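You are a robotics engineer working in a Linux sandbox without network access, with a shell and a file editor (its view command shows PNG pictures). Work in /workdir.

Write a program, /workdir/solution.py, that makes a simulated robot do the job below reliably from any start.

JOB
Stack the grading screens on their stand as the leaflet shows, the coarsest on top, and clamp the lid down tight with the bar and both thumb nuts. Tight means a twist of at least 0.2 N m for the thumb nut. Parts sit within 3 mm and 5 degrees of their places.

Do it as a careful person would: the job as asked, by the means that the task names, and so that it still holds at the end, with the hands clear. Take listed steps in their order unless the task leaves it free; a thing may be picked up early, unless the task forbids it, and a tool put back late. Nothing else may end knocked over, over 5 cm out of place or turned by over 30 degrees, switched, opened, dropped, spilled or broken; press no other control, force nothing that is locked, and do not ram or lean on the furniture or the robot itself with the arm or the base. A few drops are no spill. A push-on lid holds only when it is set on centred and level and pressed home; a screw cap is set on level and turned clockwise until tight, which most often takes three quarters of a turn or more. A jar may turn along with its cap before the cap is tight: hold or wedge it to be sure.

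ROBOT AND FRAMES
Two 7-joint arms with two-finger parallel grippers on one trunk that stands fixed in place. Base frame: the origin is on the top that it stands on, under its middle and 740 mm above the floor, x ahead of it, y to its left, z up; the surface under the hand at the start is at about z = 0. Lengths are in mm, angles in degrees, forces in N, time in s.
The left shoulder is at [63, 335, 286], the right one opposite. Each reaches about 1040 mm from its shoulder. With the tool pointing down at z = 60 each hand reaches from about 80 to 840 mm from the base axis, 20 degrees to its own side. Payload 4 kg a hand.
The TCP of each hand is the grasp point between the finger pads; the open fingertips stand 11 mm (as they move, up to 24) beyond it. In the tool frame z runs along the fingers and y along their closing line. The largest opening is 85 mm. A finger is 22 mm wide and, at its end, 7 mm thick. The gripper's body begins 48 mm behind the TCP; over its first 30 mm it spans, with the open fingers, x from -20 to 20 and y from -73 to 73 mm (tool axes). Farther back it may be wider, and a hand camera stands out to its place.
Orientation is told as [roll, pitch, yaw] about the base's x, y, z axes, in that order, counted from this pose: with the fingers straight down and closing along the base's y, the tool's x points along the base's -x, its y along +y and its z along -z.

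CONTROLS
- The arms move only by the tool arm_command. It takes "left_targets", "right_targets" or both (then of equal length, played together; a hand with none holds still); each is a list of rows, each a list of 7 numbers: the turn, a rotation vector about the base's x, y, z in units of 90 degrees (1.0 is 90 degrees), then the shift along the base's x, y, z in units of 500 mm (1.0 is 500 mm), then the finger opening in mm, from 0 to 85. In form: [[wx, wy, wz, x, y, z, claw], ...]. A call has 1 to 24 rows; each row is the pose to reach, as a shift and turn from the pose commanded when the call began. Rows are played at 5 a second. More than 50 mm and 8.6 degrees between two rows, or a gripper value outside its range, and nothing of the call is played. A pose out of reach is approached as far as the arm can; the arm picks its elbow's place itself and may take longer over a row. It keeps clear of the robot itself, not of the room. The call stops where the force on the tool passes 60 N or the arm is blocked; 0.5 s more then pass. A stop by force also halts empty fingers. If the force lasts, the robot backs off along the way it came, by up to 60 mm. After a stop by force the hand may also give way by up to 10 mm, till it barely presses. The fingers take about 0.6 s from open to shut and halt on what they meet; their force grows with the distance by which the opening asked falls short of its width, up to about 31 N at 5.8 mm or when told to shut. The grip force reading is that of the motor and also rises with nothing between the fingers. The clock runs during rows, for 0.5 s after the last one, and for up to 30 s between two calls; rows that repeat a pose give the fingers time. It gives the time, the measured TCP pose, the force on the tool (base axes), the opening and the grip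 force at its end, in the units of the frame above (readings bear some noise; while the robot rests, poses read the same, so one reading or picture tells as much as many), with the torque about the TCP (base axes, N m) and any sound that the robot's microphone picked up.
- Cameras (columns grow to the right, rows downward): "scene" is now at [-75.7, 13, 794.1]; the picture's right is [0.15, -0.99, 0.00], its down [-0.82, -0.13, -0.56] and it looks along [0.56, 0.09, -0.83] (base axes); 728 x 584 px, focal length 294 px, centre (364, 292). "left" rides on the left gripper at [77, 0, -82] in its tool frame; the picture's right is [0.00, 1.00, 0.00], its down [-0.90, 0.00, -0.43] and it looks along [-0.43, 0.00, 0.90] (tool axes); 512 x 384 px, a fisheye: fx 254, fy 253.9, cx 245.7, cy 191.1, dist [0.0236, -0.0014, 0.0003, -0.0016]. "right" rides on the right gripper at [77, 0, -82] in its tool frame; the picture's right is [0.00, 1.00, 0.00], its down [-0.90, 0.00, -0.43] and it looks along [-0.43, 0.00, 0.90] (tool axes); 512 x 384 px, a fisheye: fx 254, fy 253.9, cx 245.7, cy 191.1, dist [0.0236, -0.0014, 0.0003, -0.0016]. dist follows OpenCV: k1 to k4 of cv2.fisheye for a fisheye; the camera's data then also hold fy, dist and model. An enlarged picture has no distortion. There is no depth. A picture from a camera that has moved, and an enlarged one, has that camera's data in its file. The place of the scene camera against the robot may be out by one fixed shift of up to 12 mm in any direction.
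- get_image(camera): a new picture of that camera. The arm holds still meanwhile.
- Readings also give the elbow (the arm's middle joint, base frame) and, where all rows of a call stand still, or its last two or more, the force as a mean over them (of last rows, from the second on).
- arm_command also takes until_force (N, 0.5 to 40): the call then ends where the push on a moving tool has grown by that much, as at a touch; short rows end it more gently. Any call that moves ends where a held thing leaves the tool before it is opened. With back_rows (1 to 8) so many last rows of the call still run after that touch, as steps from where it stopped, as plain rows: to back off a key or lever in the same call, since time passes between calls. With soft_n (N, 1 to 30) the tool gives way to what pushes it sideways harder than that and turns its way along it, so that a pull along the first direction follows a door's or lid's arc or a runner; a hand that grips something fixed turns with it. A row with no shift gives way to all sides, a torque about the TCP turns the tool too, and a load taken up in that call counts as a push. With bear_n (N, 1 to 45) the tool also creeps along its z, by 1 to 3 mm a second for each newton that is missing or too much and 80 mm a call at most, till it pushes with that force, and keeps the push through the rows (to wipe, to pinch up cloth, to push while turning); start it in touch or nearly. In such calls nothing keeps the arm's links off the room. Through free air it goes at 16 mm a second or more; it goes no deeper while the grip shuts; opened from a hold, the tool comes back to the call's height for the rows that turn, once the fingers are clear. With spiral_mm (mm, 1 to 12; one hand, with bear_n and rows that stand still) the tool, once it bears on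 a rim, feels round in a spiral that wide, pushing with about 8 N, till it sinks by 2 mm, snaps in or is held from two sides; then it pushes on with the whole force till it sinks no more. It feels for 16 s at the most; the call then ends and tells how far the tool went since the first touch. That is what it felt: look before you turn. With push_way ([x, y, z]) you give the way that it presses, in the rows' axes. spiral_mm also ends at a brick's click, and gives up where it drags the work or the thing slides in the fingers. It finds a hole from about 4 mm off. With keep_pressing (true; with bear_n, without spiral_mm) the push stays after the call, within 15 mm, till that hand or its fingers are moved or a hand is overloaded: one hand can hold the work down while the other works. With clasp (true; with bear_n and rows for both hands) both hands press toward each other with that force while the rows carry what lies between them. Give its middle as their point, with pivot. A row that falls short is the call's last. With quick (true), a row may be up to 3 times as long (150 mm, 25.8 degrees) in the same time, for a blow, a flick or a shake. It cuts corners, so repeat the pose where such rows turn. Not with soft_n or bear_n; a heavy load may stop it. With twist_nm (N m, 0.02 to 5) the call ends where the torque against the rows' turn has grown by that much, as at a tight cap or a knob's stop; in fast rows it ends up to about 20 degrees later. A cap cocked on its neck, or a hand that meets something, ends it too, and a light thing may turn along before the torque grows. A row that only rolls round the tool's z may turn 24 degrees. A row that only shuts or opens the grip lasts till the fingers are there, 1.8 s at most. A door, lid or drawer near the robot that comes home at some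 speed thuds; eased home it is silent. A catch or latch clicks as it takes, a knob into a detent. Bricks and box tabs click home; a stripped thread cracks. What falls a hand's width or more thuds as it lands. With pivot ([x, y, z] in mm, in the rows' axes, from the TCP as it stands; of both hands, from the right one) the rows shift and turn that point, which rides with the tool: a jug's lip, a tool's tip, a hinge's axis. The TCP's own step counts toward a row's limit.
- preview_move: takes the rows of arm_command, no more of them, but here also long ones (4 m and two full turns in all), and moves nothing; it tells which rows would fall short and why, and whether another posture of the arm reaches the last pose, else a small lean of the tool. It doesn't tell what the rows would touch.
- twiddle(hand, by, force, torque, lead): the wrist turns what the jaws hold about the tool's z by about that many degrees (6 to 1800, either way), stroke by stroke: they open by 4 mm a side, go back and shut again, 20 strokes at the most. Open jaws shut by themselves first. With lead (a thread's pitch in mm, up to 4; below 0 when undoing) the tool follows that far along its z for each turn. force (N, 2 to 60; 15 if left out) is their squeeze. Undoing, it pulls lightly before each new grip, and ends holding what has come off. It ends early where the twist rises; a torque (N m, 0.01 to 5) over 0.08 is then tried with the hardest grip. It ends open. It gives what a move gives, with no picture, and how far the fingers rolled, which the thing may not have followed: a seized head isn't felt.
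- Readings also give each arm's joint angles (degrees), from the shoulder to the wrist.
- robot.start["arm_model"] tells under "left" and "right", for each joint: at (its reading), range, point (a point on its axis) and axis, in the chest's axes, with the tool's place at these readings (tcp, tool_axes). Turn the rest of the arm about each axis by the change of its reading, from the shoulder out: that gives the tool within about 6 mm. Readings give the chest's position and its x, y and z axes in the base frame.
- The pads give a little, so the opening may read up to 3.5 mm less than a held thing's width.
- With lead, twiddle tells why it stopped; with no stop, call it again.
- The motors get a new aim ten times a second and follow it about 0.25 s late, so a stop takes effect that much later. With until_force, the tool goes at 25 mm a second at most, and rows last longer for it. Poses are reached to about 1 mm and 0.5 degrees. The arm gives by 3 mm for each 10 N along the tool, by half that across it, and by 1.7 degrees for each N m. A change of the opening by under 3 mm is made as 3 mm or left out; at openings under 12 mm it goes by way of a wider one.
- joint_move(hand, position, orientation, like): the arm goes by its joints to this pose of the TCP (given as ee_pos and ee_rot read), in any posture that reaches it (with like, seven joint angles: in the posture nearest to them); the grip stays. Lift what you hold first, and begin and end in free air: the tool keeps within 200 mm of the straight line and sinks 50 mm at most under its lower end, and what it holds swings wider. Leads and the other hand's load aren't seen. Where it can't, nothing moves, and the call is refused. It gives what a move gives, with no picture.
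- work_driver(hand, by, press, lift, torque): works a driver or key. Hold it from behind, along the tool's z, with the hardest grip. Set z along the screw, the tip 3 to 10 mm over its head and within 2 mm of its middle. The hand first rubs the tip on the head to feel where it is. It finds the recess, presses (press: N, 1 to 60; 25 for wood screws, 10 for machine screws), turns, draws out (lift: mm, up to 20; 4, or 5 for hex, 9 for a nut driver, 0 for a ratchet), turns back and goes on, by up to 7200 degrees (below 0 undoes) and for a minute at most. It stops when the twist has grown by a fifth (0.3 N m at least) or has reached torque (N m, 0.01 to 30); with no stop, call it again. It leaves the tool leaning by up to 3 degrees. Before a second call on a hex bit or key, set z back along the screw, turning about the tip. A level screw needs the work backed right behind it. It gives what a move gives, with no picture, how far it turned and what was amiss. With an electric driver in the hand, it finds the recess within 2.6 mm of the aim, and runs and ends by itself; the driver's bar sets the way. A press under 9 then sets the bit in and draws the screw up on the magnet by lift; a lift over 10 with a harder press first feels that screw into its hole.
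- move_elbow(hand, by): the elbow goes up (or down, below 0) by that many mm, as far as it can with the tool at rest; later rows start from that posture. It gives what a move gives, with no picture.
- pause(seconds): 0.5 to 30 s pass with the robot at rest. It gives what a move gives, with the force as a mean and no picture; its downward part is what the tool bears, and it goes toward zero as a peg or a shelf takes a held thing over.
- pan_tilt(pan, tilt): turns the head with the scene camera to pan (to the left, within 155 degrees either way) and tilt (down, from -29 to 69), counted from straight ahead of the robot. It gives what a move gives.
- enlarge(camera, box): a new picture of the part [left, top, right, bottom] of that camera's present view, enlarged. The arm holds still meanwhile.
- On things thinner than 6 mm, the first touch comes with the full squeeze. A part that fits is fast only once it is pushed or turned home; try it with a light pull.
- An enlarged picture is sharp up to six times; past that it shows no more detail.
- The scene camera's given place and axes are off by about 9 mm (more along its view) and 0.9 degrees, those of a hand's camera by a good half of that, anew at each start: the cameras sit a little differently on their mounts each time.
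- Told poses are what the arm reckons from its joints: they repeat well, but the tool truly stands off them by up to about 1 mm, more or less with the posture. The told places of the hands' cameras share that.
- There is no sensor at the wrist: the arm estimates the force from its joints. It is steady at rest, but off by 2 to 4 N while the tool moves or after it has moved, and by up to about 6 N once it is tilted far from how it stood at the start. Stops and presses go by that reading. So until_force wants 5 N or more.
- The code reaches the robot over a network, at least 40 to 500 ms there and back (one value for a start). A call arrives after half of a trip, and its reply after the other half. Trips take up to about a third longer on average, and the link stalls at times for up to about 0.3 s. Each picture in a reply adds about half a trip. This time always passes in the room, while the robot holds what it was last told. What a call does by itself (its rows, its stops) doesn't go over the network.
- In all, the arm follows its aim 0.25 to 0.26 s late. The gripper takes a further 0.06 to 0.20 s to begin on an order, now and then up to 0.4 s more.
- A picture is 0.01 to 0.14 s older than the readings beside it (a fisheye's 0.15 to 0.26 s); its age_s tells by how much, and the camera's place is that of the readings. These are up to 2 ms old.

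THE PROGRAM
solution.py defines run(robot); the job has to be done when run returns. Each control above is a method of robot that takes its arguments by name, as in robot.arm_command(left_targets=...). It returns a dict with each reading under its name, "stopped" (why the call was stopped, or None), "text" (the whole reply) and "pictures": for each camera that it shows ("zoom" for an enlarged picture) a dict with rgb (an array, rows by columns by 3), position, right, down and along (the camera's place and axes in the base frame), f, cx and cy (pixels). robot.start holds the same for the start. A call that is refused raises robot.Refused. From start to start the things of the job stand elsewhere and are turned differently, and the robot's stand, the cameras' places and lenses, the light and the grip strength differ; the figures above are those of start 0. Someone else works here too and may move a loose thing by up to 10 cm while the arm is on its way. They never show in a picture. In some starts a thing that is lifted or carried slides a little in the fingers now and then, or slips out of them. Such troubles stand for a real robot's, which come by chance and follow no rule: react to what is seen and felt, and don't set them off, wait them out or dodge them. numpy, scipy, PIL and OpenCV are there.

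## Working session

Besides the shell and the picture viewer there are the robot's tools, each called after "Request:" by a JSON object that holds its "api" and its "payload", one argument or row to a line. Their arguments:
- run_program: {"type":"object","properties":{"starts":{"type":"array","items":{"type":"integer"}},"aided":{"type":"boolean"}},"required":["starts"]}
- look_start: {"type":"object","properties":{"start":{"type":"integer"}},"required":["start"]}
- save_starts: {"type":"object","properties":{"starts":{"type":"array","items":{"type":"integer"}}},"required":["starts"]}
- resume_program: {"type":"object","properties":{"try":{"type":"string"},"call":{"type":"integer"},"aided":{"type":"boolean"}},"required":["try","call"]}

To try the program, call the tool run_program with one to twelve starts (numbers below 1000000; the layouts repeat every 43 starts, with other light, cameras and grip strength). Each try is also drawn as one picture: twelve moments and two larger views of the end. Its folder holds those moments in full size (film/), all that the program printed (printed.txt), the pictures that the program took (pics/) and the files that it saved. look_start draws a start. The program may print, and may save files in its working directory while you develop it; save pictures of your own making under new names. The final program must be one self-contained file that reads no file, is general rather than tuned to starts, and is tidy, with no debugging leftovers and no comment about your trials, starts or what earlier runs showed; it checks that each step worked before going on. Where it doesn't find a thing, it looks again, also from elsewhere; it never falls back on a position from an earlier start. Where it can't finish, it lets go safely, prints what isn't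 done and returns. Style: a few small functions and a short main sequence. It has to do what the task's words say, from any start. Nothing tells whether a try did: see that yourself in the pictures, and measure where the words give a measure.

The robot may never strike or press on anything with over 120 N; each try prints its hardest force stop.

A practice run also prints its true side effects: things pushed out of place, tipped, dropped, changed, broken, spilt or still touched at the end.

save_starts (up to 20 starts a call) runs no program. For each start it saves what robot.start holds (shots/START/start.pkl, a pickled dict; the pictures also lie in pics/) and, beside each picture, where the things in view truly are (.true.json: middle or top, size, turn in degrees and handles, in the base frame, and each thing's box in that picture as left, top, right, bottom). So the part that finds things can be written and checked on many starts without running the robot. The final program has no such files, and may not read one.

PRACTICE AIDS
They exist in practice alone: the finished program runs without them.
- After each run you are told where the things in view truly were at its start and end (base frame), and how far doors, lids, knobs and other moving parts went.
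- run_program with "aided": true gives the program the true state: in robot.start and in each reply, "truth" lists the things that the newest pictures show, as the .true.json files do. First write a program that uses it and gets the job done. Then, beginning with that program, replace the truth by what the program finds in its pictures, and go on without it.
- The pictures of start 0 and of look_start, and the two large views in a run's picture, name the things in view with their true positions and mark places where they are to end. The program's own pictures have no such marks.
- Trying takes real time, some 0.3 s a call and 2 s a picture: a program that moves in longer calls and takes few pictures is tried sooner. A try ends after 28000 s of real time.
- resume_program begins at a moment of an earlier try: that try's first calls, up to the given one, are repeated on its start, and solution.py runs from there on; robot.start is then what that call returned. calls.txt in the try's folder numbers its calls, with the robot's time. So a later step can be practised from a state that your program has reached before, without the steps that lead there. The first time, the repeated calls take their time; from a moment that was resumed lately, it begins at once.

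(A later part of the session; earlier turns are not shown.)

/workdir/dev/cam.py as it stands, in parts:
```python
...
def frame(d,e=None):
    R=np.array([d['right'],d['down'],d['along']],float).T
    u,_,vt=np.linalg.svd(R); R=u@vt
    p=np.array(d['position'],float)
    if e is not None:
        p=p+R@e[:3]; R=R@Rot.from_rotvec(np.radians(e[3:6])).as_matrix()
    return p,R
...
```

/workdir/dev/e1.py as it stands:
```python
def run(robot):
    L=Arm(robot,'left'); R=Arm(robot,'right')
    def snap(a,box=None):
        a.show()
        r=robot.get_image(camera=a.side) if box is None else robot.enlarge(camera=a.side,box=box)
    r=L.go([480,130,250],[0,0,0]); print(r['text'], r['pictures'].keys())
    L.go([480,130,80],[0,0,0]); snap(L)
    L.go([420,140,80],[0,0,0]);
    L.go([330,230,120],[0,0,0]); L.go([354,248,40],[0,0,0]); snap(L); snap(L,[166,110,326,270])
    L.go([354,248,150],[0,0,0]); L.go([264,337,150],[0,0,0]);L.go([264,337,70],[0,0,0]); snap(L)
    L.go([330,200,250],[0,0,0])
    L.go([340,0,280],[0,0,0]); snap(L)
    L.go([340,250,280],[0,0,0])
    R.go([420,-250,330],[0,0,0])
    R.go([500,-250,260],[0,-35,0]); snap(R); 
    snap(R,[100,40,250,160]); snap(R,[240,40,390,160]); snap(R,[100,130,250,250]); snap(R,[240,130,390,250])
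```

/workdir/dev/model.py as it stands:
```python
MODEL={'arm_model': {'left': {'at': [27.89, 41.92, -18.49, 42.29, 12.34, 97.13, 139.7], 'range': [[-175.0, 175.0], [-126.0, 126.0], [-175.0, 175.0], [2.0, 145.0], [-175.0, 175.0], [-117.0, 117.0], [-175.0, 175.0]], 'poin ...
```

```bash
mkdir -p /workdir/src && cd /workdir && cat > src/a_head.py <<'E'
"""Stack the grading screens on their stand and clamp the lid down with the bar and both nuts.

Poses are 4 x 4 matrices in the base frame, in mm and degrees. A part's frame lies under its
middle with x along its tab or its length; the stand's x points to its front. A hand's frame lies
at the TCP with z up the gripper and x away from the camera, as the robot's [roll, pitch, yaw] has it.
"""
import itertools
import time
from collections import namedtuple

import cv2
import numpy as np
from scipy.optimize import least_squares
from scipy.spatial.transform import Rotation

inv, norm = np.linalg.inv, np.linalg.norm


class Trouble(Exception):
    """A step that cannot be done."""


# ---------------------------------------------------------------- geometry

def pose(x=0.0, y=0.0, z=0.0, yaw=0.0, pitch=0.0, roll=0.0):
    matrix = np.eye(4)
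    matrix[:3, :3] = Rotation.from_euler("xyz", [roll, pitch, yaw], degrees=True).as_matrix()
    matrix[:3, 3] = x, y, z
    return matrix


def moved(frame, shift):
    """The frame shifted along the base's axes."""
    return pose(*shift) @ frame


def place(frame, points):
    return np.asarray(points, float) @ frame[:3, :3].T + frame[:3, 3]


def heading(frame):
    return np.degrees(np.arctan2(frame[1, 0], frame[0, 0]))


def turn_between(a, b):
    """Rotation vector, in degrees about the base's axes, that takes frame a to frame b."""
    return Rotation.from_matrix(b[:3, :3] @ a[:3, :3].T).as_rotvec(degrees=True)


def apart(a, b):
    """Level distance between two frames."""
    return norm(a[:2, 3] - b[:2, 3])


def circle(radius, z, count, x=0.0, y=0.0):
    """Points of a level circle, each with its tangent."""
    angle = (np.arange(count) + 0.5) * 2 * np.pi / count
    cos, sin, zero = np.cos(angle), np.sin(angle), np.zeros(count)
    return np.c_[x + radius * cos, y + radius * sin, zero + z, -sin, cos, zero]


def line(start, end, count):
    """Points of a straight edge, each with its tangent."""
    way = np.subtract(end, start)
    return np.c_[np.linspace(start, end, count), np.tile(way / norm(way), (count, 1))]


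def rectangle(half_x, half_y, z, corner, step):
    """The straight parts of a level rectangle's sides."""
    x, y = half_x - corner, half_y - corner
    return np.vstack([line((-x, s * half_y, z), (x, s * half_y, z), int(2 * x / step) + 2) for s in (-1, 1)]
                     + [line((s * half_x, -y, z), (s * half_x, y, z), int(2 * y / step) + 2) for s in (-1, 1)])

E
cat > src/b_parts.py <<'E'

# ---------------------------------------------------------------- the things of the job

# edge: the rim by which it is first found; paint: points of its colour; outline: the edges that its pose is fitted to
Shape = namedtuple("Shape", "edge paint outline")

TAB = np.vstack([line((58, -10, 20), (83, -10, 20), 8), line((58, 10, 20), (83, 10, 20), 8),
                 line((86.5, -7, 20), (86.5, 7, 20), 5)])
SCREWS = [(x, y) for x in (-52, 52) for y in (-82, 82)]
ROD = 74

RING = Shape(circle(51, 32, 90), circle(50, 32, 48),
             np.vstack([circle(51.5, 32, 60), circle(43.5, 7, 60), TAB]))
LID = Shape(np.vstack([circle(22, 24, 40), circle(52, 9, 40)]), circle(16, 24, 24),
            np.vstack([circle(22, 24, 40), circle(52, 9, 60)]))
BAR = Shape(rectangle(89, 14, 14, 5, 3), rectangle(84, 8, 14, 0, 6),
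            np.vstack([rectangle(89, 14, 14, 7, 5), circle(5.3, 14, 16, -ROD), circle(5.3, 14, 16, ROD)]))
NUT = Shape(circle(13.5, 14, 32), circle(9.5, 14, 24), np.vstack([circle(13.5, 14, 36), circle(4, 14, 16)]))
STAND = Shape(np.vstack([rectangle(65, 95, 16, 5, 5), circle(53, 19, 40)]), rectangle(58, 66, 16, 0, 8),
              np.vstack([rectangle(65, 95, 16, 8, 12)] + [circle(3.7, 17.2, 16, *at) for at in SCREWS]))

# hue, saturation and brightness from ... to, with the bench as white
Part = namedtuple("Part", "shape hue saturation brightness")
PARTS = {
    "stand": Part(STAND, (-60, 300), (0, 0.2), (0.25, 0.8)),
    "pan": Part(RING, (-60, 300), (0, 0.22), (0.5, 9)),
    "blue screen": Part(RING, (200, 240), (0.2, 1), (0.2, 9)),
    "green screen": Part(RING, (105, 155), (0.18, 1), (0.2, 9)),
    "yellow screen": Part(RING, (36, 55), (0.3, 1), (0.3, 9)),
    "red screen": Part(RING, (-15, 15), (0.22, 1), (0.25, 9)),
    "lid": Part(LID, (-60, 300), (0, 1), (0, 0.5)),
    "bar": Part(BAR, (22, 36), (0.27, 1), (0.45, 9)),
    "nut": Part(NUT, (33, 70), (0.25, 1), (0.5, 9)),
}

E
cat > src/c_view.py <<'E'

# ---------------------------------------------------------------- seeing

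class View:
    """A picture with its camera's pose; a hand's picture also knows where that hand's fingers are."""

    def __init__(self, picture, mount=np.eye(4), hand=None, opening=0.0):
        self.picture, self.hand, self.opening = picture, hand, opening
        self.told = np.eye(4)
        axes = np.column_stack([picture[axis] for axis in ("right", "down", "along")])
        self.told[:3, :3], self.told[:3, 3] = Rotation.from_matrix(axes).as_matrix(), picture["position"]
        self.camera = self.told @ mount
        self.rgb = np.asarray(picture["rgb"], np.float32)
        self.white = np.median(self.rgb.reshape(-1, 3), axis=0)

    def project(self, points):
        lens = self.picture
        x, y, z = np.moveaxis(place(inv(self.camera), points), -1, 0)
        if lens.get("model") == "fisheye":
            radius = np.hypot(x, y) + 1e-9
            angle = np.minimum(np.arctan2(radius, z), 1.5)
            scale = angle * np.polyval([*lens["dist"][::-1], 1], angle ** 2) / radius
        else:
            scale = 1 / np.maximum(z, 1e-3)
        return np.stack([lens["f"] * x * scale + lens["cx"], lens.get("fy", lens["f"]) * y * scale + lens["cy"]], -1)

    def colours(self, pixels):
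        """Colours at a grid of pixel positions, with the bench as white."""
        return cv2.remap(self.rgb, pixels.astype(np.float32), None, cv2.INTER_LINEAR,
                         borderMode=cv2.BORDER_REPLICATE) / self.white

    def sees(self, points):
        """Which points lie in the picture and not behind the camera's own gripper."""
        pixels, (height, width) = self.project(points), self.rgb.shape[:2]
        seen = np.all((pixels > 2) & (pixels < [width - 3, height - 3]), axis=-1)
        if self.hand is not None:
            eye, local = place(inv(self.hand), self.camera[:3, 3]), place(inv(self.hand), points)
            seen &= norm(pixels - [self.picture["cx"], self.picture["cy"]], axis=-1) < 1.08 * self.picture["f"]
            for face in (-11, 0, 11):
                share = (face - eye[0]) / np.maximum(local[..., 0] - eye[0], 1e-6)
                _, y, z = np.moveaxis(eye + (local - eye) * share[..., None], -1, 0)
                aside = np.abs(y) - self.opening / 2
                finger = (z > -26) & (aside > -1.5) & (aside < 10 + 0.9 * np.maximum(z + 5, 0) + 0.1 * (z + 26))
                seen &= ~((share < 1) & (finger | (z > 35)))
        return seen


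class Plan:
    """A square of the bench as seen from straight above, rebuilt from one view."""

    def __init__(self, view, frame, half, cell):
        self.view, self.frame, self.cell = view, frame, cell
        self.steps = np.arange(-half, half + cell / 2, cell)
        self.layers = {}

    def points(self, z):
        x, y = np.meshgrid(self.steps, self.steps)
        return place(self.frame, np.dstack([x, y, np.full_like(x, z)]))

    def layer(self, z):
        """Colours (HSV), edge directions (as doubled angles) and visibility at a height."""
        if z not in self.layers:
            rgb, seen = self.view.colours(self.view.project(self.points(z))), self.view.sees(self.points(z))
            smooth = cv2.GaussianBlur(np.sqrt(rgb), (0, 0), 0.7)
            slope = cv2.Sobel(smooth, -1, 1, 0) + 1j * cv2.Sobel(smooth, -1, 0, 1)
            edges = (slope ** 2).sum(2) / ((np.abs(slope) ** 2).sum(2) + 0.03)
            self.layers[z] = cv2.cvtColor(rgb, cv2.COLOR_RGB2HSV), edges * seen, seen
        return self.layers[z]

    def total(self, layer, points, weights):
        """For every cell, the weighted sum of a layer over points set off from that cell."""
        cells = np.rint(points[:, 1::-1] / self.cell).astype(int)
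        reach = np.abs(cells).max()
        kernel = np.zeros((2 * reach + 1,) * 2, np.float32)
        np.add.at(kernel, tuple((cells + reach).T), weights)
        return cv2.filter2D(layer.astype(np.float32), -1, kernel, borderType=cv2.BORDER_CONSTANT)

    def edge_match(self, edge):
        """For every cell, how well the edges there follow an outline."""
        score = 0
        for z in set(edge[:, 2]):
            level, edges = edge[edge[:, 2] == z], self.layer(z)[1]
            across = -(level[:, 3] + 1j * level[:, 4]) ** 2
            score = score + self.total(edges.real, level, across.real) + self.total(edges.imag, level, across.imag)
        return score / len(edge)

    def paint_match(self, part, paint):
        """For every cell, the share of these points that show the part's colour."""
        hsv, _, seen = self.layer(paint[0, 2])
        return self.total(painted(part, hsv) & seen, paint, 1 / len(paint))


def painted(part, hsv):
    values = (hsv[..., 0] + 60) % 360 - 60, hsv[..., 1], hsv[..., 2]
    return np.all([(low <= value) & (value <= high) for value, (low, high) in zip(values, part[1:])], axis=0)


def turned(frame, edge):
    """An outline's points and tangents in the base frame."""
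    return np.c_[place(frame, edge[:, :3]), edge[:, 3:] @ frame[:3, :3].T]


def candidates(plan, name, count):
    """The best places for a part on a plan, as (score, pose)."""
    part = PARTS[name]
    yaws = range(0, 180, 6) if name in ("bar", "stand") else [0]
    scores = np.array([np.maximum(plan.edge_match(turned(pose(yaw=yaw), part.shape.edge)), 0)
                       * plan.paint_match(part, turned(pose(yaw=yaw), part.shape.paint)) for yaw in yaws])
    best, found = scores.max(0), []
    for _ in range(count):
        row, column = np.unravel_index(best.argmax(), best.shape)
        yaw = yaws[scores[:, row, column].argmax()]
        found.append((float(best[row, column]), plan.frame @ pose(plan.steps[column], plan.steps[row], 0, yaw)))
        cv2.circle(best, (int(column), int(row)), int(22 / plan.cell), 0, -1)
    return found

E
cat > dev/lib.py <<'E'
import glob, json, pickle, os, sys
import numpy as np
from PIL import Image
np.set_printoptions(suppress=True,precision=2,linewidth=200)
def source(): return ''.join(open(f).read() for f in sorted(glob.glob('/workdir/src/*.py')))
def module():
    import types
    m=types.ModuleType('sol'); open('/tmp/sol.py','w').write(source()); exec(compile(source(),'/tmp/sol.py','exec'),m.__dict__); return m
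def load(p):
    p=p[:-4] if p.endswith('.png') else p
    d=json.load(open(p+'.json')); d['rgb']=np.array(Image.open(p+'.png').convert('RGB')); return d
NAMES={'catch pan':'pan','blue grading screen':'blue screen','green grading screen':'green screen','yellow grading screen':'yellow screen','red grading screen':'red screen','screen lid':'lid','clamp bar':'bar','thumb nut':'nut','grading leaflet':'leaflet'}
def truth(s):
    T={}
    for c in ('scene','left','right'):
        for t in json.load(open(f'/workdir/shots/{s}/pics/000_{c}.true.json'))['things']: T[t['name'],tuple(t['centre'])]=t
    return conv(T.values())
def conv(ts):
    out=[]
    for t in ts:
        if t['name'] not in NAMES: continue
        n=NAMES[t['name']]; x,y,_=t['centre']; a=t['yaw']
        if n=='pan' or 'screen' in n:
            a-=90; x-=17.5*np.cos(np.radians(a)); y-=17.5*np.sin(np.radians(a))
        out.append((n,x,y,a))
    return out
def start(s): return pickle.load(open(f'/workdir/shots/{s}/start.pkl','rb'))
E
cat > /tmp/t1.py <<'E'
import sys,time; sys.path.insert(0,'dev')
from lib import *
m=module()
import collections
R=collections.defaultdict(list)
for s in range(20):
  st=start(s); T=truth(s)
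  for c in ('scene','left','right'):
    t0=time.time()
    hand=None if c=='scene' else m.pose(*st[c+'_ee_pos'],*st[c+'_ee_rot'][::-1])
    v=m.View(st['pictures'][c],hand=hand,opening=85)
    p=m.Plan(v,m.pose(400,-100),250,8); P=p.points(0); v.white=np.median(v.colours(v.project(P))[v.sees(P)],0)*v.white
    p=m.Plan(v,m.pose(450,-150),650,2.5)
    for n in m.PARTS:
      C=m.candidates(p,n,6 if n=='nut' else 3)
      if n=='stand':
        if c=='scene': print(s,[(round(sc,2),*P[:2,3].round(),round(m.heading(P))) for sc,P in C[:3]])
        continue
      tt=np.array([t[1:3] for t in T if t[0]==n]); 
      good=[0]*len(tt); bad=(0,0,0)
      for sc,P in C:
        d=np.linalg.norm(tt-P[:2,3],axis=1)
        if d.min()<40: good[d.argmin()]=max(good[d.argmin()],sc)
        elif sc>bad[0]: bad=(sc,*P[:2,3])
      for g,t in zip(good,tt):
        if v.sees(np.array([*t,20])): R[n,c=='scene','good'].append((g,s,c))
      R[n,c=='scene','bad'].append((bad[0],s,c,int(bad[1]),int(bad[2])))
print(time.time()-t0)
for k,v in R.items():
  v=sorted(v,reverse=k[2]=='bad'); print(k,'med %.2f'%v[len(v)//2][0],' '.join('%.2f%s'%(a[0],str(a[1:]).replace(' ','').replace("'",'')) for a in v[:6]))
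E
time python /tmp/t1.py 2>&1 | sed 's/np.float64//g'
```

```text
0 [(0.76, (335.0), (-15.0), 0), (0.5, (332.0), (-35.0), 0), (0.39, (332.0), (5.0), 0)]
1 [(0.81, (320.0), (10.0), 0), (0.43, (320.0), (-12.0), 0), (0.36, (320.0), (35.0), 0)]
2 [(0.68, (520.0), (-305.0), 48), (0.36, (410.0), (260.0), 42), (0.32, (505.0), (-290.0), 48)]
3 [(0.7, (550.0), (-325.0), 48), (0.4, (530.0), (-308.0), 48), (0.38, (425.0), (260.0), 42)]
4 [(0.78, (330.0), (-8.0), 0), (0.41, (330.0), (-30.0), 0), (0.35, (332.0), (12.0), 0)]
5 [(0.78, (325.0), (38.0), 0), (0.42, (325.0), (15.0), 0), (0.39, (325.0), (60.0), 0)]
6 [(0.8, (342.0), (-8.0), 0), (0.39, (342.0), (-30.0), 0), (0.35, (342.0), (18.0), 0)]
7 [(0.64, (542.0), (-325.0), 42), (0.33, (422.0), (252.0), 42), (0.33, (50.0), (-642.0), 132)]
8 [(0.81, (285.0), (40.0), 0), (0.43, (288.0), (20.0), 0), (0.4, (288.0), (60.0), 0)]
9 [(0.77, (348.0), (-12.0), 0), (0.44, (342.0), (-32.0), 0), (0.37, (342.0), (10.0), 0)]
10 [(0.83, (308.0), (30.0), 0), (0.43, (310.0), (10.0), 0), (0.41, (310.0), (50.0), 0)]
11 [(0.79, (338.0), (-8.0), 0), (0.44, (338.0), (-30.0), 0), (0.4, (338.0), (20.0), 0)]
12 [(0.79, (332.0), (-198.0), 0), (0.39, (332.0), (-175.0), 0), (0.39, (332.0), (-220.0), 0)]
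13 [(0.79, (345.0), (-8.0), 0), (0.45, (348.0), (-28.0), 0), (0.36, (348.0), (12.0), 0)]
14 [(0.81, (338.0), (-18.0), 0), (0.45, (345.0), (-38.0), 0), (0.37, (338.0), (8.0), 0)]
15 [(0.7, (515.0), (-308.0), 42), (0.37, (500.0), (-292.0), 48), (0.36, (418.0), (272.0), 42)]
16 [(0.82, (325.0), (-20.0), 0), (0.45, (328.0), (-40.0), 0), (0.39, (328.0), (2.0), 0)]
17 [(0.78, (332.0), (8.0), 0), (0.47, (335.0), (-12.0), 0), (0.38, (335.0), (28.0), 0)]
18 [(0.67, (530.0), (-328.0), 42), (0.41, (415.0), (255.0), 42), (0.39, (512.0), (-310.0), 48)]
19 [(0.8, (348.0), (-20.0), 0), (0.45, (350.0), (-40.0), 0), (0.41, (350.0), (0.0), 0)]
5.094531059265137
('pan', True, 'good') med 0.75 0.58(15,scene) 0.63(18,scene) 0.68(4,scene) 0.69(5,scene) 0.69(12,scene) 0.71(7,scene)
('pan', True, 'bad') med 0.77 0.88(11,scene,235,310) 0.85(1,scene,282,355) 0.82(7,scene,167,197) 0.82(15,scene,255,-105) 0.81(12,scene,285,140) 0.81(19,scene,315,307)
('blue screen', True, 'good') med 0.94 0.81(5,scene) 0.85(15,scene) 0.85(4,scene) 0.85(2,scene) 0.90(1,scene) 0.92(18,scene)
('blue screen', True, 'bad') med 0.00 0.41(15,scene,327,-360) 0.38(16,scene,277,152) 0.32(1,scene,265,215) 0.22(2,scene,320,-340) 0.00(19,scene,0,0) 0.00(18,scene,0,0)
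('green screen', True, 'good') med 0.87 0.76(15,scene) 0.79(2,scene) 0.82(0,scene) 0.82(5,scene) 0.82(1,scene) 0.82(7,scene)
('green screen', True, 'bad') med 0.00 0.52(2,scene,602,-615) 0.50(15,scene,590,-615) 0.40(12,scene,302,-537) 0.31(1,scene,245,-340) 0.00(19,scene,0,0) 0.00(18,scene,0,0)
('yellow screen', True, 'good') med 0.89 0.72(4,scene) 0.80(0,scene) 0.85(15,scene) 0.86(7,scene) 0.86(5,scene) 0.87(18,scene)
('yellow screen', True, 'bad') med 0.00 0.49(16,scene,527,207) 0.48(1,scene,602,75) 0.40(5,scene,482,287) 0.21(0,scene,440,150) 0.00(19,scene,0,0) 0.00(18,scene,0,0)
('red screen', True, 'good') med 0.93 0.47(12,scene) 0.56(18,scene) 0.83(2,scene) 0.85(15,scene) 0.86(9,scene) 0.86(0,scene)
('red screen', True, 'bad') med 0.35 0.55(3,scene,155,0) 0.55(2,scene,145,12) 0.55(15,scene,142,15) 0.54(7,scene,152,5) 0.54(18,scene,145,2) 0.49(16,scene,277,445)
('lid', True, 'good') med 0.86 0.79(8,scene) 0.81(2,scene) 0.82(10,scene) 0.82(7,scene) 0.83(5,scene) 0.83(13,scene)
('lid', True, 'bad') med 0.36 0.53(2,scene,202,355) 0.53(18,scene,202,347) 0.52(7,scene,212,345) 0.51(3,scene,210,347) 0.47(15,scene,197,362) 0.44(12,scene,465,432)
('bar', True, 'good') med 0.83 0.66(5,scene) 0.72(0,scene) 0.73(14,scene) 0.76(15,scene) 0.76(13,scene) 0.79(17,scene)
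('bar', True, 'bad') med 0.00 0.59(1,scene,140,62) 0.53(17,scene,462,0) 0.50(15,scene,557,-190) 0.00(19,scene,0,0) 0.00(18,scene,0,0) 0.00(16,scene,0,0)
('nut', True, 'good') med 0.83 0.00(1,scene) 0.00(12,scene) 0.00(15,scene) 0.58(10,scene) 0.60(7,scene) 0.69(2,scene)
('nut', True, 'bad') med 0.58 0.90(3,scene,12,102) 0.88(2,scene,5,112) 0.87(12,scene,270,472) 0.87(18,scene,5,107) 0.86(7,scene,17,102) 0.84(1,scene,392,-282)
('pan', False, 'good') med 0.83 0.00(0,right) 0.00(3,right) 0.00(15,left) 0.00(18,left) 0.45(7,left) 0.55(18,right)
('pan', False, 'bad') med 0.66 0.95(19,left,317,310) 0.93(11,left,265,292) 0.87(16,left,382,287) 0.81(3,right,215,-192) 0.81(14,left,305,312) 0.80(15,right,267,-132)
('blue screen', False, 'bad') med 0.00 0.20(9,right,235,132) 0.18(13,right,225,92) 0.07(8,right,230,92) 0.07(17,right,302,110) 0.02(17,left,760,-550) 0.02(8,left,720,-427)
('green screen', False, 'bad') med 0.00 0.19(2,left,610,-627) 0.08(18,left,582,-652) 0.06(10,right,172,-380) 0.06(1,right,362,-437) 0.06(7,right,607,-675) 0.04(14,right,782,-382)
('yellow screen', False, 'good') med 0.90 0.28(1,right) 0.39(14,right) 0.72(4,right) 0.81(2,left) 0.81(12,left) 0.82(3,right)
('yellow screen', False, 'bad') med 0.00 0.46(17,right,550,150) 0.33(0,right,462,127) 0.30(16,right,557,182) 0.16(14,right,505,192) 0.15(1,right,632,17) 0.00(19,right,0,0)
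('red screen', False, 'bad') med 0.03 0.50(13,left,305,445) 0.49(14,left,305,447) 0.46(6,right,302,447) 0.46(11,left,312,450) 0.44(9,left,305,447) 0.41(4,left,312,450)
('lid', False, 'bad') med 0.37 0.57(15,left,640,-697) 0.55(1,right,305,225) 0.54(12,left,462,417) 0.52(12,right,852,-512) 0.51(2,left,650,-690) 0.49(4,right,457,215)
('bar', False, 'good') med 0.85 0.31(15,right) 0.39(6,right) 0.54(8,right) 0.55(10,right) 0.60(18,right) 0.60(3,right)
('bar', False, 'bad') med 0.00 0.36(6,right,497,37) 0.35(3,right,455,-112) 0.32(4,right,605,85) 0.25(15,right,555,-190) 0.10(1,left,585,-390) 0.00(19,right,0,0)
('nut', False, 'good') med 0.82 0.00(9,right) 0.00(10,right) 0.00(11,left) 0.00(12,left) 0.00(16,right) 0.19(7,left)
('nut', False, 'bad') med 0.50 0.64(6,right,725,-42) 0.62(9,right,805,-85) 0.58(1,right,617,20) 0.57(14,right,502,200) 0.57(11,right,570,192) 0.56(14,left,502,167)
('blue screen', False, 'good') med 0.92 0.16(17,right) 0.39(14,left) 0.43(6,left) 0.55(12,right) 0.57(19,right) 0.63(16,right)
('green screen', False, 'good') med 0.74 0.18(13,left) 0.21(14,right) 0.22(18,left) 0.25(3,left) 0.41(10,left) 0.42(16,left)
('red screen', False, 'good') med 0.91 0.27(7,left) 0.42(16,right) 0.49(9,right) 0.64(18,left) 0.78(12,right) 0.78(6,right)
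('lid', False, 'good') med 0.80 0.54(9,right) 0.58(13,left) 0.67(19,right) 0.67(8,left) 0.71(10,right) 0.72(6,left)
real	5m13.140s
user	5m3.960s
sys	0m3.145s
```

```bash
cd /workdir; cat > dev/stands.py <<'E'
ST={0:(335,-15,0),1:(320,10,0),2:(520,-305,45),3:(550,-325,45),4:(330,-8,0),5:(325,38,0),6:(342,-8,0),7:(542,-325,45),8:(285,40,0),9:(348,-12,0),10:(308,30,0),11:(338,-8,0),12:(332,-198,0),13:(345,-8,0),14:(338,-18,0),15:(515,-308,45),16:(325,-20,0),17:(332,8,0),18:(530,-328,45),19:(348,-20,0)}
E
cat > /tmp/t2.py <<'E'
import sys,time; sys.path.insert(0,'dev')
from lib import *; from stands import ST
import cv2
m=module()
rows=[]
for s in (0,2,6,12,14):
  st=start(s); ims=[]
  for c in ('scene','left','right'):
    hand=None if c=='scene' else m.pose(*st[c+'_ee_pos'],*st[c+'_ee_rot'][::-1])
    v=m.View(st['pictures'][c],hand=hand,opening=85)
    p=m.Plan(v,m.pose(400,-100),250,8); P=p.points(0); v.white=np.median(v.colours(v.project(P))[v.sees(P)],0)*v.white
    p=m.Plan(v,m.pose(*ST[s][:2],0,ST[s][2]),640,4); P=p.points(0); rgb=v.colours(v.project(P))*v.sees(P)[...,None]
    warm=cv2.medianBlur(np.log((rgb[...,0]+.02)/(rgb[...,2]+.02)).astype(np.float32),5)
    f=lambda a:a.transpose(1,0,2)[::-1,::-1]
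    ims+=[f(np.clip(rgb*130,0,255).astype(np.uint8)),f(cv2.applyColorMap(np.clip(warm*1000+50,0,255).astype(np.uint8),cv2.COLORMAP_JET)[...,::-1])]
  rows.append(np.hstack(ims))
Image.fromarray(np.vstack(rows)).save('/tmp/m.png')
E
python /tmp/t2.py
```

```text
(no output)
```

View /tmp/m.png

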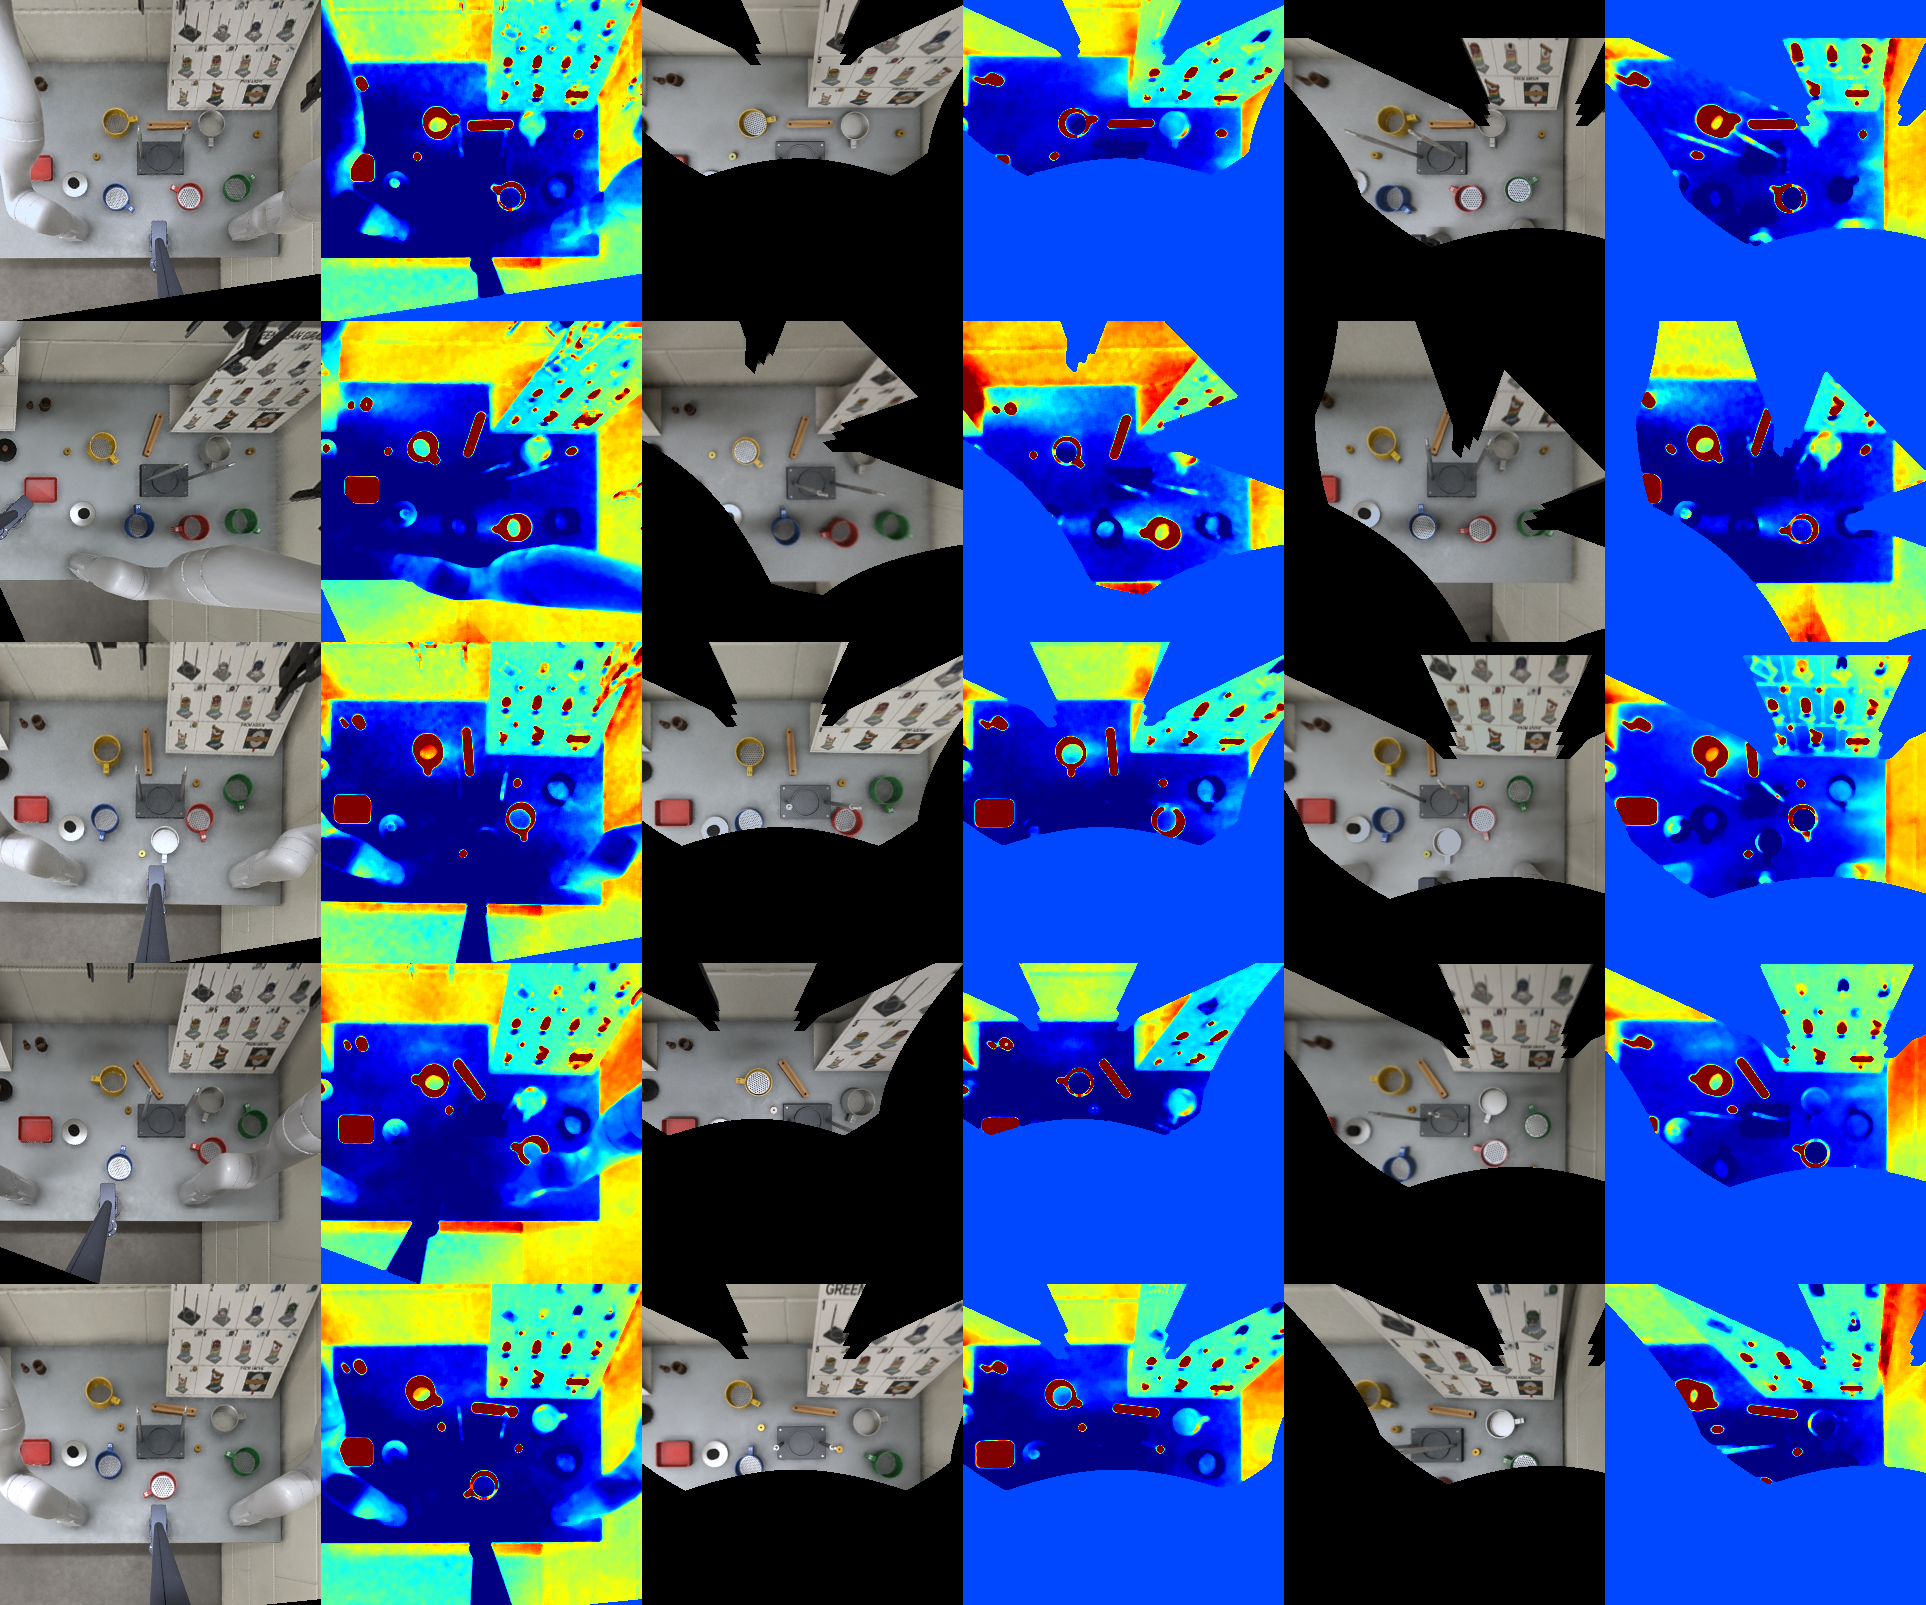

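```bash
cd /workdir && cat > src/d_fit.py <<'E'

def trace(view, edge, reach):
    """The picture's edges within reach (pixels) of an outline: their pixels, normals and weights."""
    pixels = view.project(edge[:, :3])
    along = view.project(edge[:, :3] + 0.1 * edge[:, 3:]) - pixels
    along /= norm(along, axis=1, keepdims=True) + 1e-9
    normal = along[:, ::-1] * [1, -1]
    offsets = np.arange(-reach - 1, reach + 1.25, 0.5)
    grid = pixels[:, None] + offsets[:, None] * normal[:, None]
    profile = np.mean([view.colours(grid + k * along[:, None]) for k in (-1, 0, 1)], axis=0) ** 0.5
    slope = norm(profile[:, 2:] - profile[:, :-2], axis=2)
    before, peak, after = slope[:, :-2], slope[:, 1:-1], slope[:, 2:]
    strength = np.where((peak >= before) & (peak >= after), peak, 0)
    best = np.arange(len(edge)), (np.sqrt(strength) * np.exp(-0.5 * (offsets[2:-2] / reach) ** 2)).argmax(1)
    shift = offsets[2:-2][best[1]] + 0.25 * ((after - before) / np.maximum(2 * peak - before - after, 1e-6))[best]
    weight = strength[best] ** 2 / (strength[best] ** 2 + 0.015 ** 2)
    return pixels + np.clip(shift, -reach, reach)[:, None] * normal, normal, weight * view.sees(edge[:, :3])


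def fit(sights, spread, reaches):
    """The parameters for which sights(parameters), a list of (view, outline), follows the pictures' edges.

    Also gives the share of the outlines' visible points that then lie on an edge.
    """
    x = np.zeros(len(spread))
    for reach in reaches:
        traces = [trace(view, edge, reach) for view, edge in sights(x * spread)]
        weights = np.concatenate([weight for _, _, weight in traces])

        def misses(x):
            return np.concatenate([((view.project(edge[:, :3]) - pixels) * normal).sum(1)
                                   for (view, edge), (pixels, normal, _) in zip(sights(x * spread), traces)])

        x = least_squares(lambda x: np.r_[misses(x) * weights, 0.5 * x], x, loss="cauchy", f_scale=reach / 4,
                          max_nfev=12).x
    return x * spread, float(np.sum(weights * (np.abs(misses(x)) < 1)) / max(np.count_nonzero(weights), 12))


def nudge(x):
    """A small shift (x, y, z) and turn (yaw, pitch, roll) as a pose."""
    return pose(*x)


def fit_pose(view, outline, guess, spread, reaches=(6, 4, 2.5, 1.5)):
    """A part's pose near a guess, and how well its outline shows there; spread is in the part's own axes."""
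    x, support = fit(lambda x: [(view, turned(guess @ pose(*x), outline))], np.array(spread, float), reaches)
    return guess @ pose(*x), support

E
sed -i 's/self.rgb = np.asarray(picture\["rgb"\], np.float32)/self.rgb = cv2.GaussianBlur(np.asarray(picture["rgb"], np.float32), (0, 0), 0.6)/' src/c_view.py
cat >> dev/lib.py <<'E'
def handview(m,p,mount=np.eye(4),opening=85):
    d=load(p); v=m.View(d,mount)
    # hand from told camera
    c=np.eye(4); a=np.arctan2(0.4294,0.9031)
    c[:3,:3]=np.array([[0,1,0],[np.cos(a),0,np.sin(a)],[np.sin(a),0,-np.cos(a)]]).T; c[:3,3]=(-78.3,0,81.7)
    v.hand=v.told@np.linalg.inv(c); v.opening=opening; return v
def draw(v,edges,scale=2,box=None):
    import cv2
    im=cv2.resize(v.picture['rgb'],None,fx=scale,fy=scale,interpolation=cv2.INTER_CUBIC)
    for e in edges:
        for (x,y),s in zip(v.project(e[:,:3]),v.sees(e[:,:3])):
            if abs(x)<2000 and abs(y)<2000: cv2.circle(im,(int(((x+.5)*scale-.5)*8),int(((y+.5)*scale-.5)*8)),9,(0,255,0) if s else (255,0,255),-1,cv2.LINE_AA,3)
    if box is not None: im=im[box[1]*scale:box[3]*scale,box[0]*scale:box[2]*scale]
    return im
def sheet(ims,cols,out='/tmp/m.png'):
    h=max(i.shape[0] for i in ims); w=max(i.shape[1] for i in ims); M=np.zeros((h*((len(ims)+cols-1)//cols),w*cols,3),np.uint8)
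    for k,i in enumerate(ims): M[k//cols*h:k//cols*h+i.shape[0],k%cols*w:k%cols*w+i.shape[1]]=i
    Image.fromarray(M).save(out)
E
cat > /tmp/t3.py <<'E'
import sys,time; sys.path.insert(0,'dev')
from lib import *
m=module()
for s in range(0,20,3):
  st=start(s)
  for c in ('left','right'):
    v=m.View(st['pictures'][c]); H=m.pose(*st[c+'_ee_pos'],*st[c+'_ee_rot'][::-1]); print((np.linalg.inv(H)@v.told)[:3].ravel().round(3), st['pictures'][c]['cx'],st['pictures'][c]['cy'],st['pictures'][c]['f'])
for f in sorted(glob.glob('runs/00[34]*/pics/*left.png')):
  v=handview(m,f); print(f,v.hand[:3,3],round(m.heading(v.hand)))
E
python /tmp/t3.py
```

```text
[  0.     0.9    0.43 -76.3    1.    -0.     0.     1.2    0.     0.43  -0.9   81.8 ] 245.7 191.1 254.0
[  0.     0.9    0.43 -76.8    1.    -0.     0.     0.3    0.     0.43  -0.9   82.1 ] 245.7 191.1 254.0
[ -0.     0.9    0.43 -76.3    1.     0.    -0.    -1.17  -0.     0.43  -0.9   81.6 ] 245.7 191.1 254.0
[ -0.     0.9    0.43 -77.     1.     0.    -0.    -0.1   -0.     0.43  -0.9   81.8 ] 245.7 191.1 254.0
[  0.     0.9    0.43 -77.9    1.    -0.    -0.    -0.61   0.     0.43  -0.9   81.7 ] 245.7 191.1 254.0
[  0.     0.9    0.43 -76.8    1.    -0.     0.    -0.14   0.     0.43  -0.9   81.6 ] 245.7 191.1 254.0
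[ -0.     0.9    0.43 -75.86   1.     0.     0.     0.17  -0.     0.43  -0.9   81.53] 245.7 191.1 254.0
[ -0.     0.9    0.43 -77.3    1.     0.    -0.     0.2   -0.     0.43  -0.9   82.1 ] 245.7 191.1 254.0
[ -0.     0.9    0.43 -75.9    1.     0.    -0.     0.6   -0.     0.43  -0.9   81.5 ] 245.7 191.1 254.0
[ -0.     0.9    0.43 -76.9    1.     0.    -0.     0.3   -0.     0.43  -0.9   82.  ] 245.7 191.1 254.0
[ -0.     0.9    0.43 -77.4    1.    -0.     0.    -1.24   0.     0.43  -0.9   81.5 ] 245.7 191.1 254.0
[  0.     0.9    0.43 -76.8    1.    -0.     0.     0.03   0.     0.43  -0.9   81.8 ] 245.7 191.1 254.0
[ -0.     0.9    0.43 -76.6    1.     0.     0.    -1.23   0.     0.43  -0.9   82.  ] 245.7 191.1 254.0
[ -0.     0.9    0.43 -76.74   1.     0.     0.     0.22   0.     0.43  -0.9   81.87] 245.7 191.1 254.0
runs/003_start0/pics/000_left.png [545.47  -1.28 331.27] 0
runs/003_start0/pics/003_left.png [481.94 130.54  79.74] 0
runs/003_start0/pics/008_left.png [355.93 249.38  39.22] 0
runs/003_start0/pics/014_left.png [266.21 338.48  93.42] 0
runs/003_start0/pics/018_left.png [342.07   0.67 279.76] 0
runs/004_start0/pics/000_left.png [545.47  -1.28 331.27] 0
runs/004_start0/pics/003_left.png [342.48   0.67 280.08] 0
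runs/004_start0/pics/007_left.png [340.03 -10.84 279.64] -90
runs/004_start0/pics/010_left.png [337.59 -10.44 279.57] -107
runs/004_start0/pics/014_left.png [336.08  -9.96 278.6 ] -108
runs/004_start0/pics/020_left.png [341.96 101.01 260.06] 0
runs/004_start0/pics/023_left.png [262.35  -8.71 259.86] 0
runs/004_start0/pics/027_left.png [421.83  -8.97 260.11] 0
runs/004_start0/pics/032_left.png [498.21  95.08 100.69] -78
runs/004_start0/pics/034_left.png [496.26  95.55  30.67] -78
runs/004_start0/pics/037_left.png [496.05  95.78  30.77] -78
runs/004_start0/pics/039_left.png [496.56  95.63 120.17] -78
runs/004_start0/pics/043_left.png [400.25 149.57 259.53] -78
runs/004_start0/pics/052_left.png [402.76 151.24 259.98] 0
```

```bash
cd /workdir && cat > /tmp/t3.py <<'E'
import sys,time; sys.path.insert(0,'dev')
from lib import *
m=module()
F=[f'runs/004_start0/pics/{k:03d}_left.png' for k in (3,7,10,20,23,27,52)]
V=[handview(m,f) for f in F]
for v in V: v.white=np.array([150,150,140.])
S0=m.pose(347,-9,0,180)
def outline(d):
    return np.vstack([m.rectangle(65+d[0],95+d[1],16+d[2],8,12)]+[m.circle(3.7+d[3],17.2,16,x*(1+d[4]/52),y*(1+d[5]/82)) for x,y in m.SCREWS]+[m.circle(3.0+d[6],196+d[7],16,d[9],s*(74+d[8])) for s in (-1,1)])
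def sights(x):
    for v in V: v.camera=v.told@m.pose(*x[:6])
    e=m.turned(S0@m.pose(*x[6:12]),outline(x[12:]))
    return [(v,e) for v in V]
t=time.time()
x,sup=m.fit(sights,np.array([5,5,5,.6,.6,.6, 10,10,1,3,.1,.1]+[.01]*10),(8,5,3,2,1.5)); print(x,sup,time.time()-t)
x0=x.copy()
x,sup=m.fit(lambda x:sights(x+x0),np.array([5,5,5,.6,.6,.6, 10,10,1,3,.1,.1]+[1]*10),(2,1.5,1.5)); x=x+x0; print(x,sup)
S=sights(x)
def box(v,e):
    p=v.project(e[:,:3]).mean(0).astype(int); x=int(np.clip(p[0]-150,0,212)); y=int(np.clip(p[1]-80,0,224)); return x,y,x+300,y+160
sheet([draw(v,[e],3,box(v,e)) for v,e in S[:6]],2)
E
python /tmp/t3.py
```

```text
[-0.9  -4.07  2.33 -0.14 -0.15 -0.16  0.43 -0.51  0.2   0.02 -0.01 -0.07 -0.28 -0.01 -0.    0.   -0.    0.   -0.    0.    0.    0.  ] 0.8967314457945577 1.169673204421997
[-1.1  -3.95  2.45 -0.08 -0.13 -0.13  0.43 -0.46  0.34 -0.01  0.   -0.1   0.23  0.17 -2.67  0.06 -0.05 -0.   -0.13  0.25  0.12 -0.03] 0.898580836286582
```

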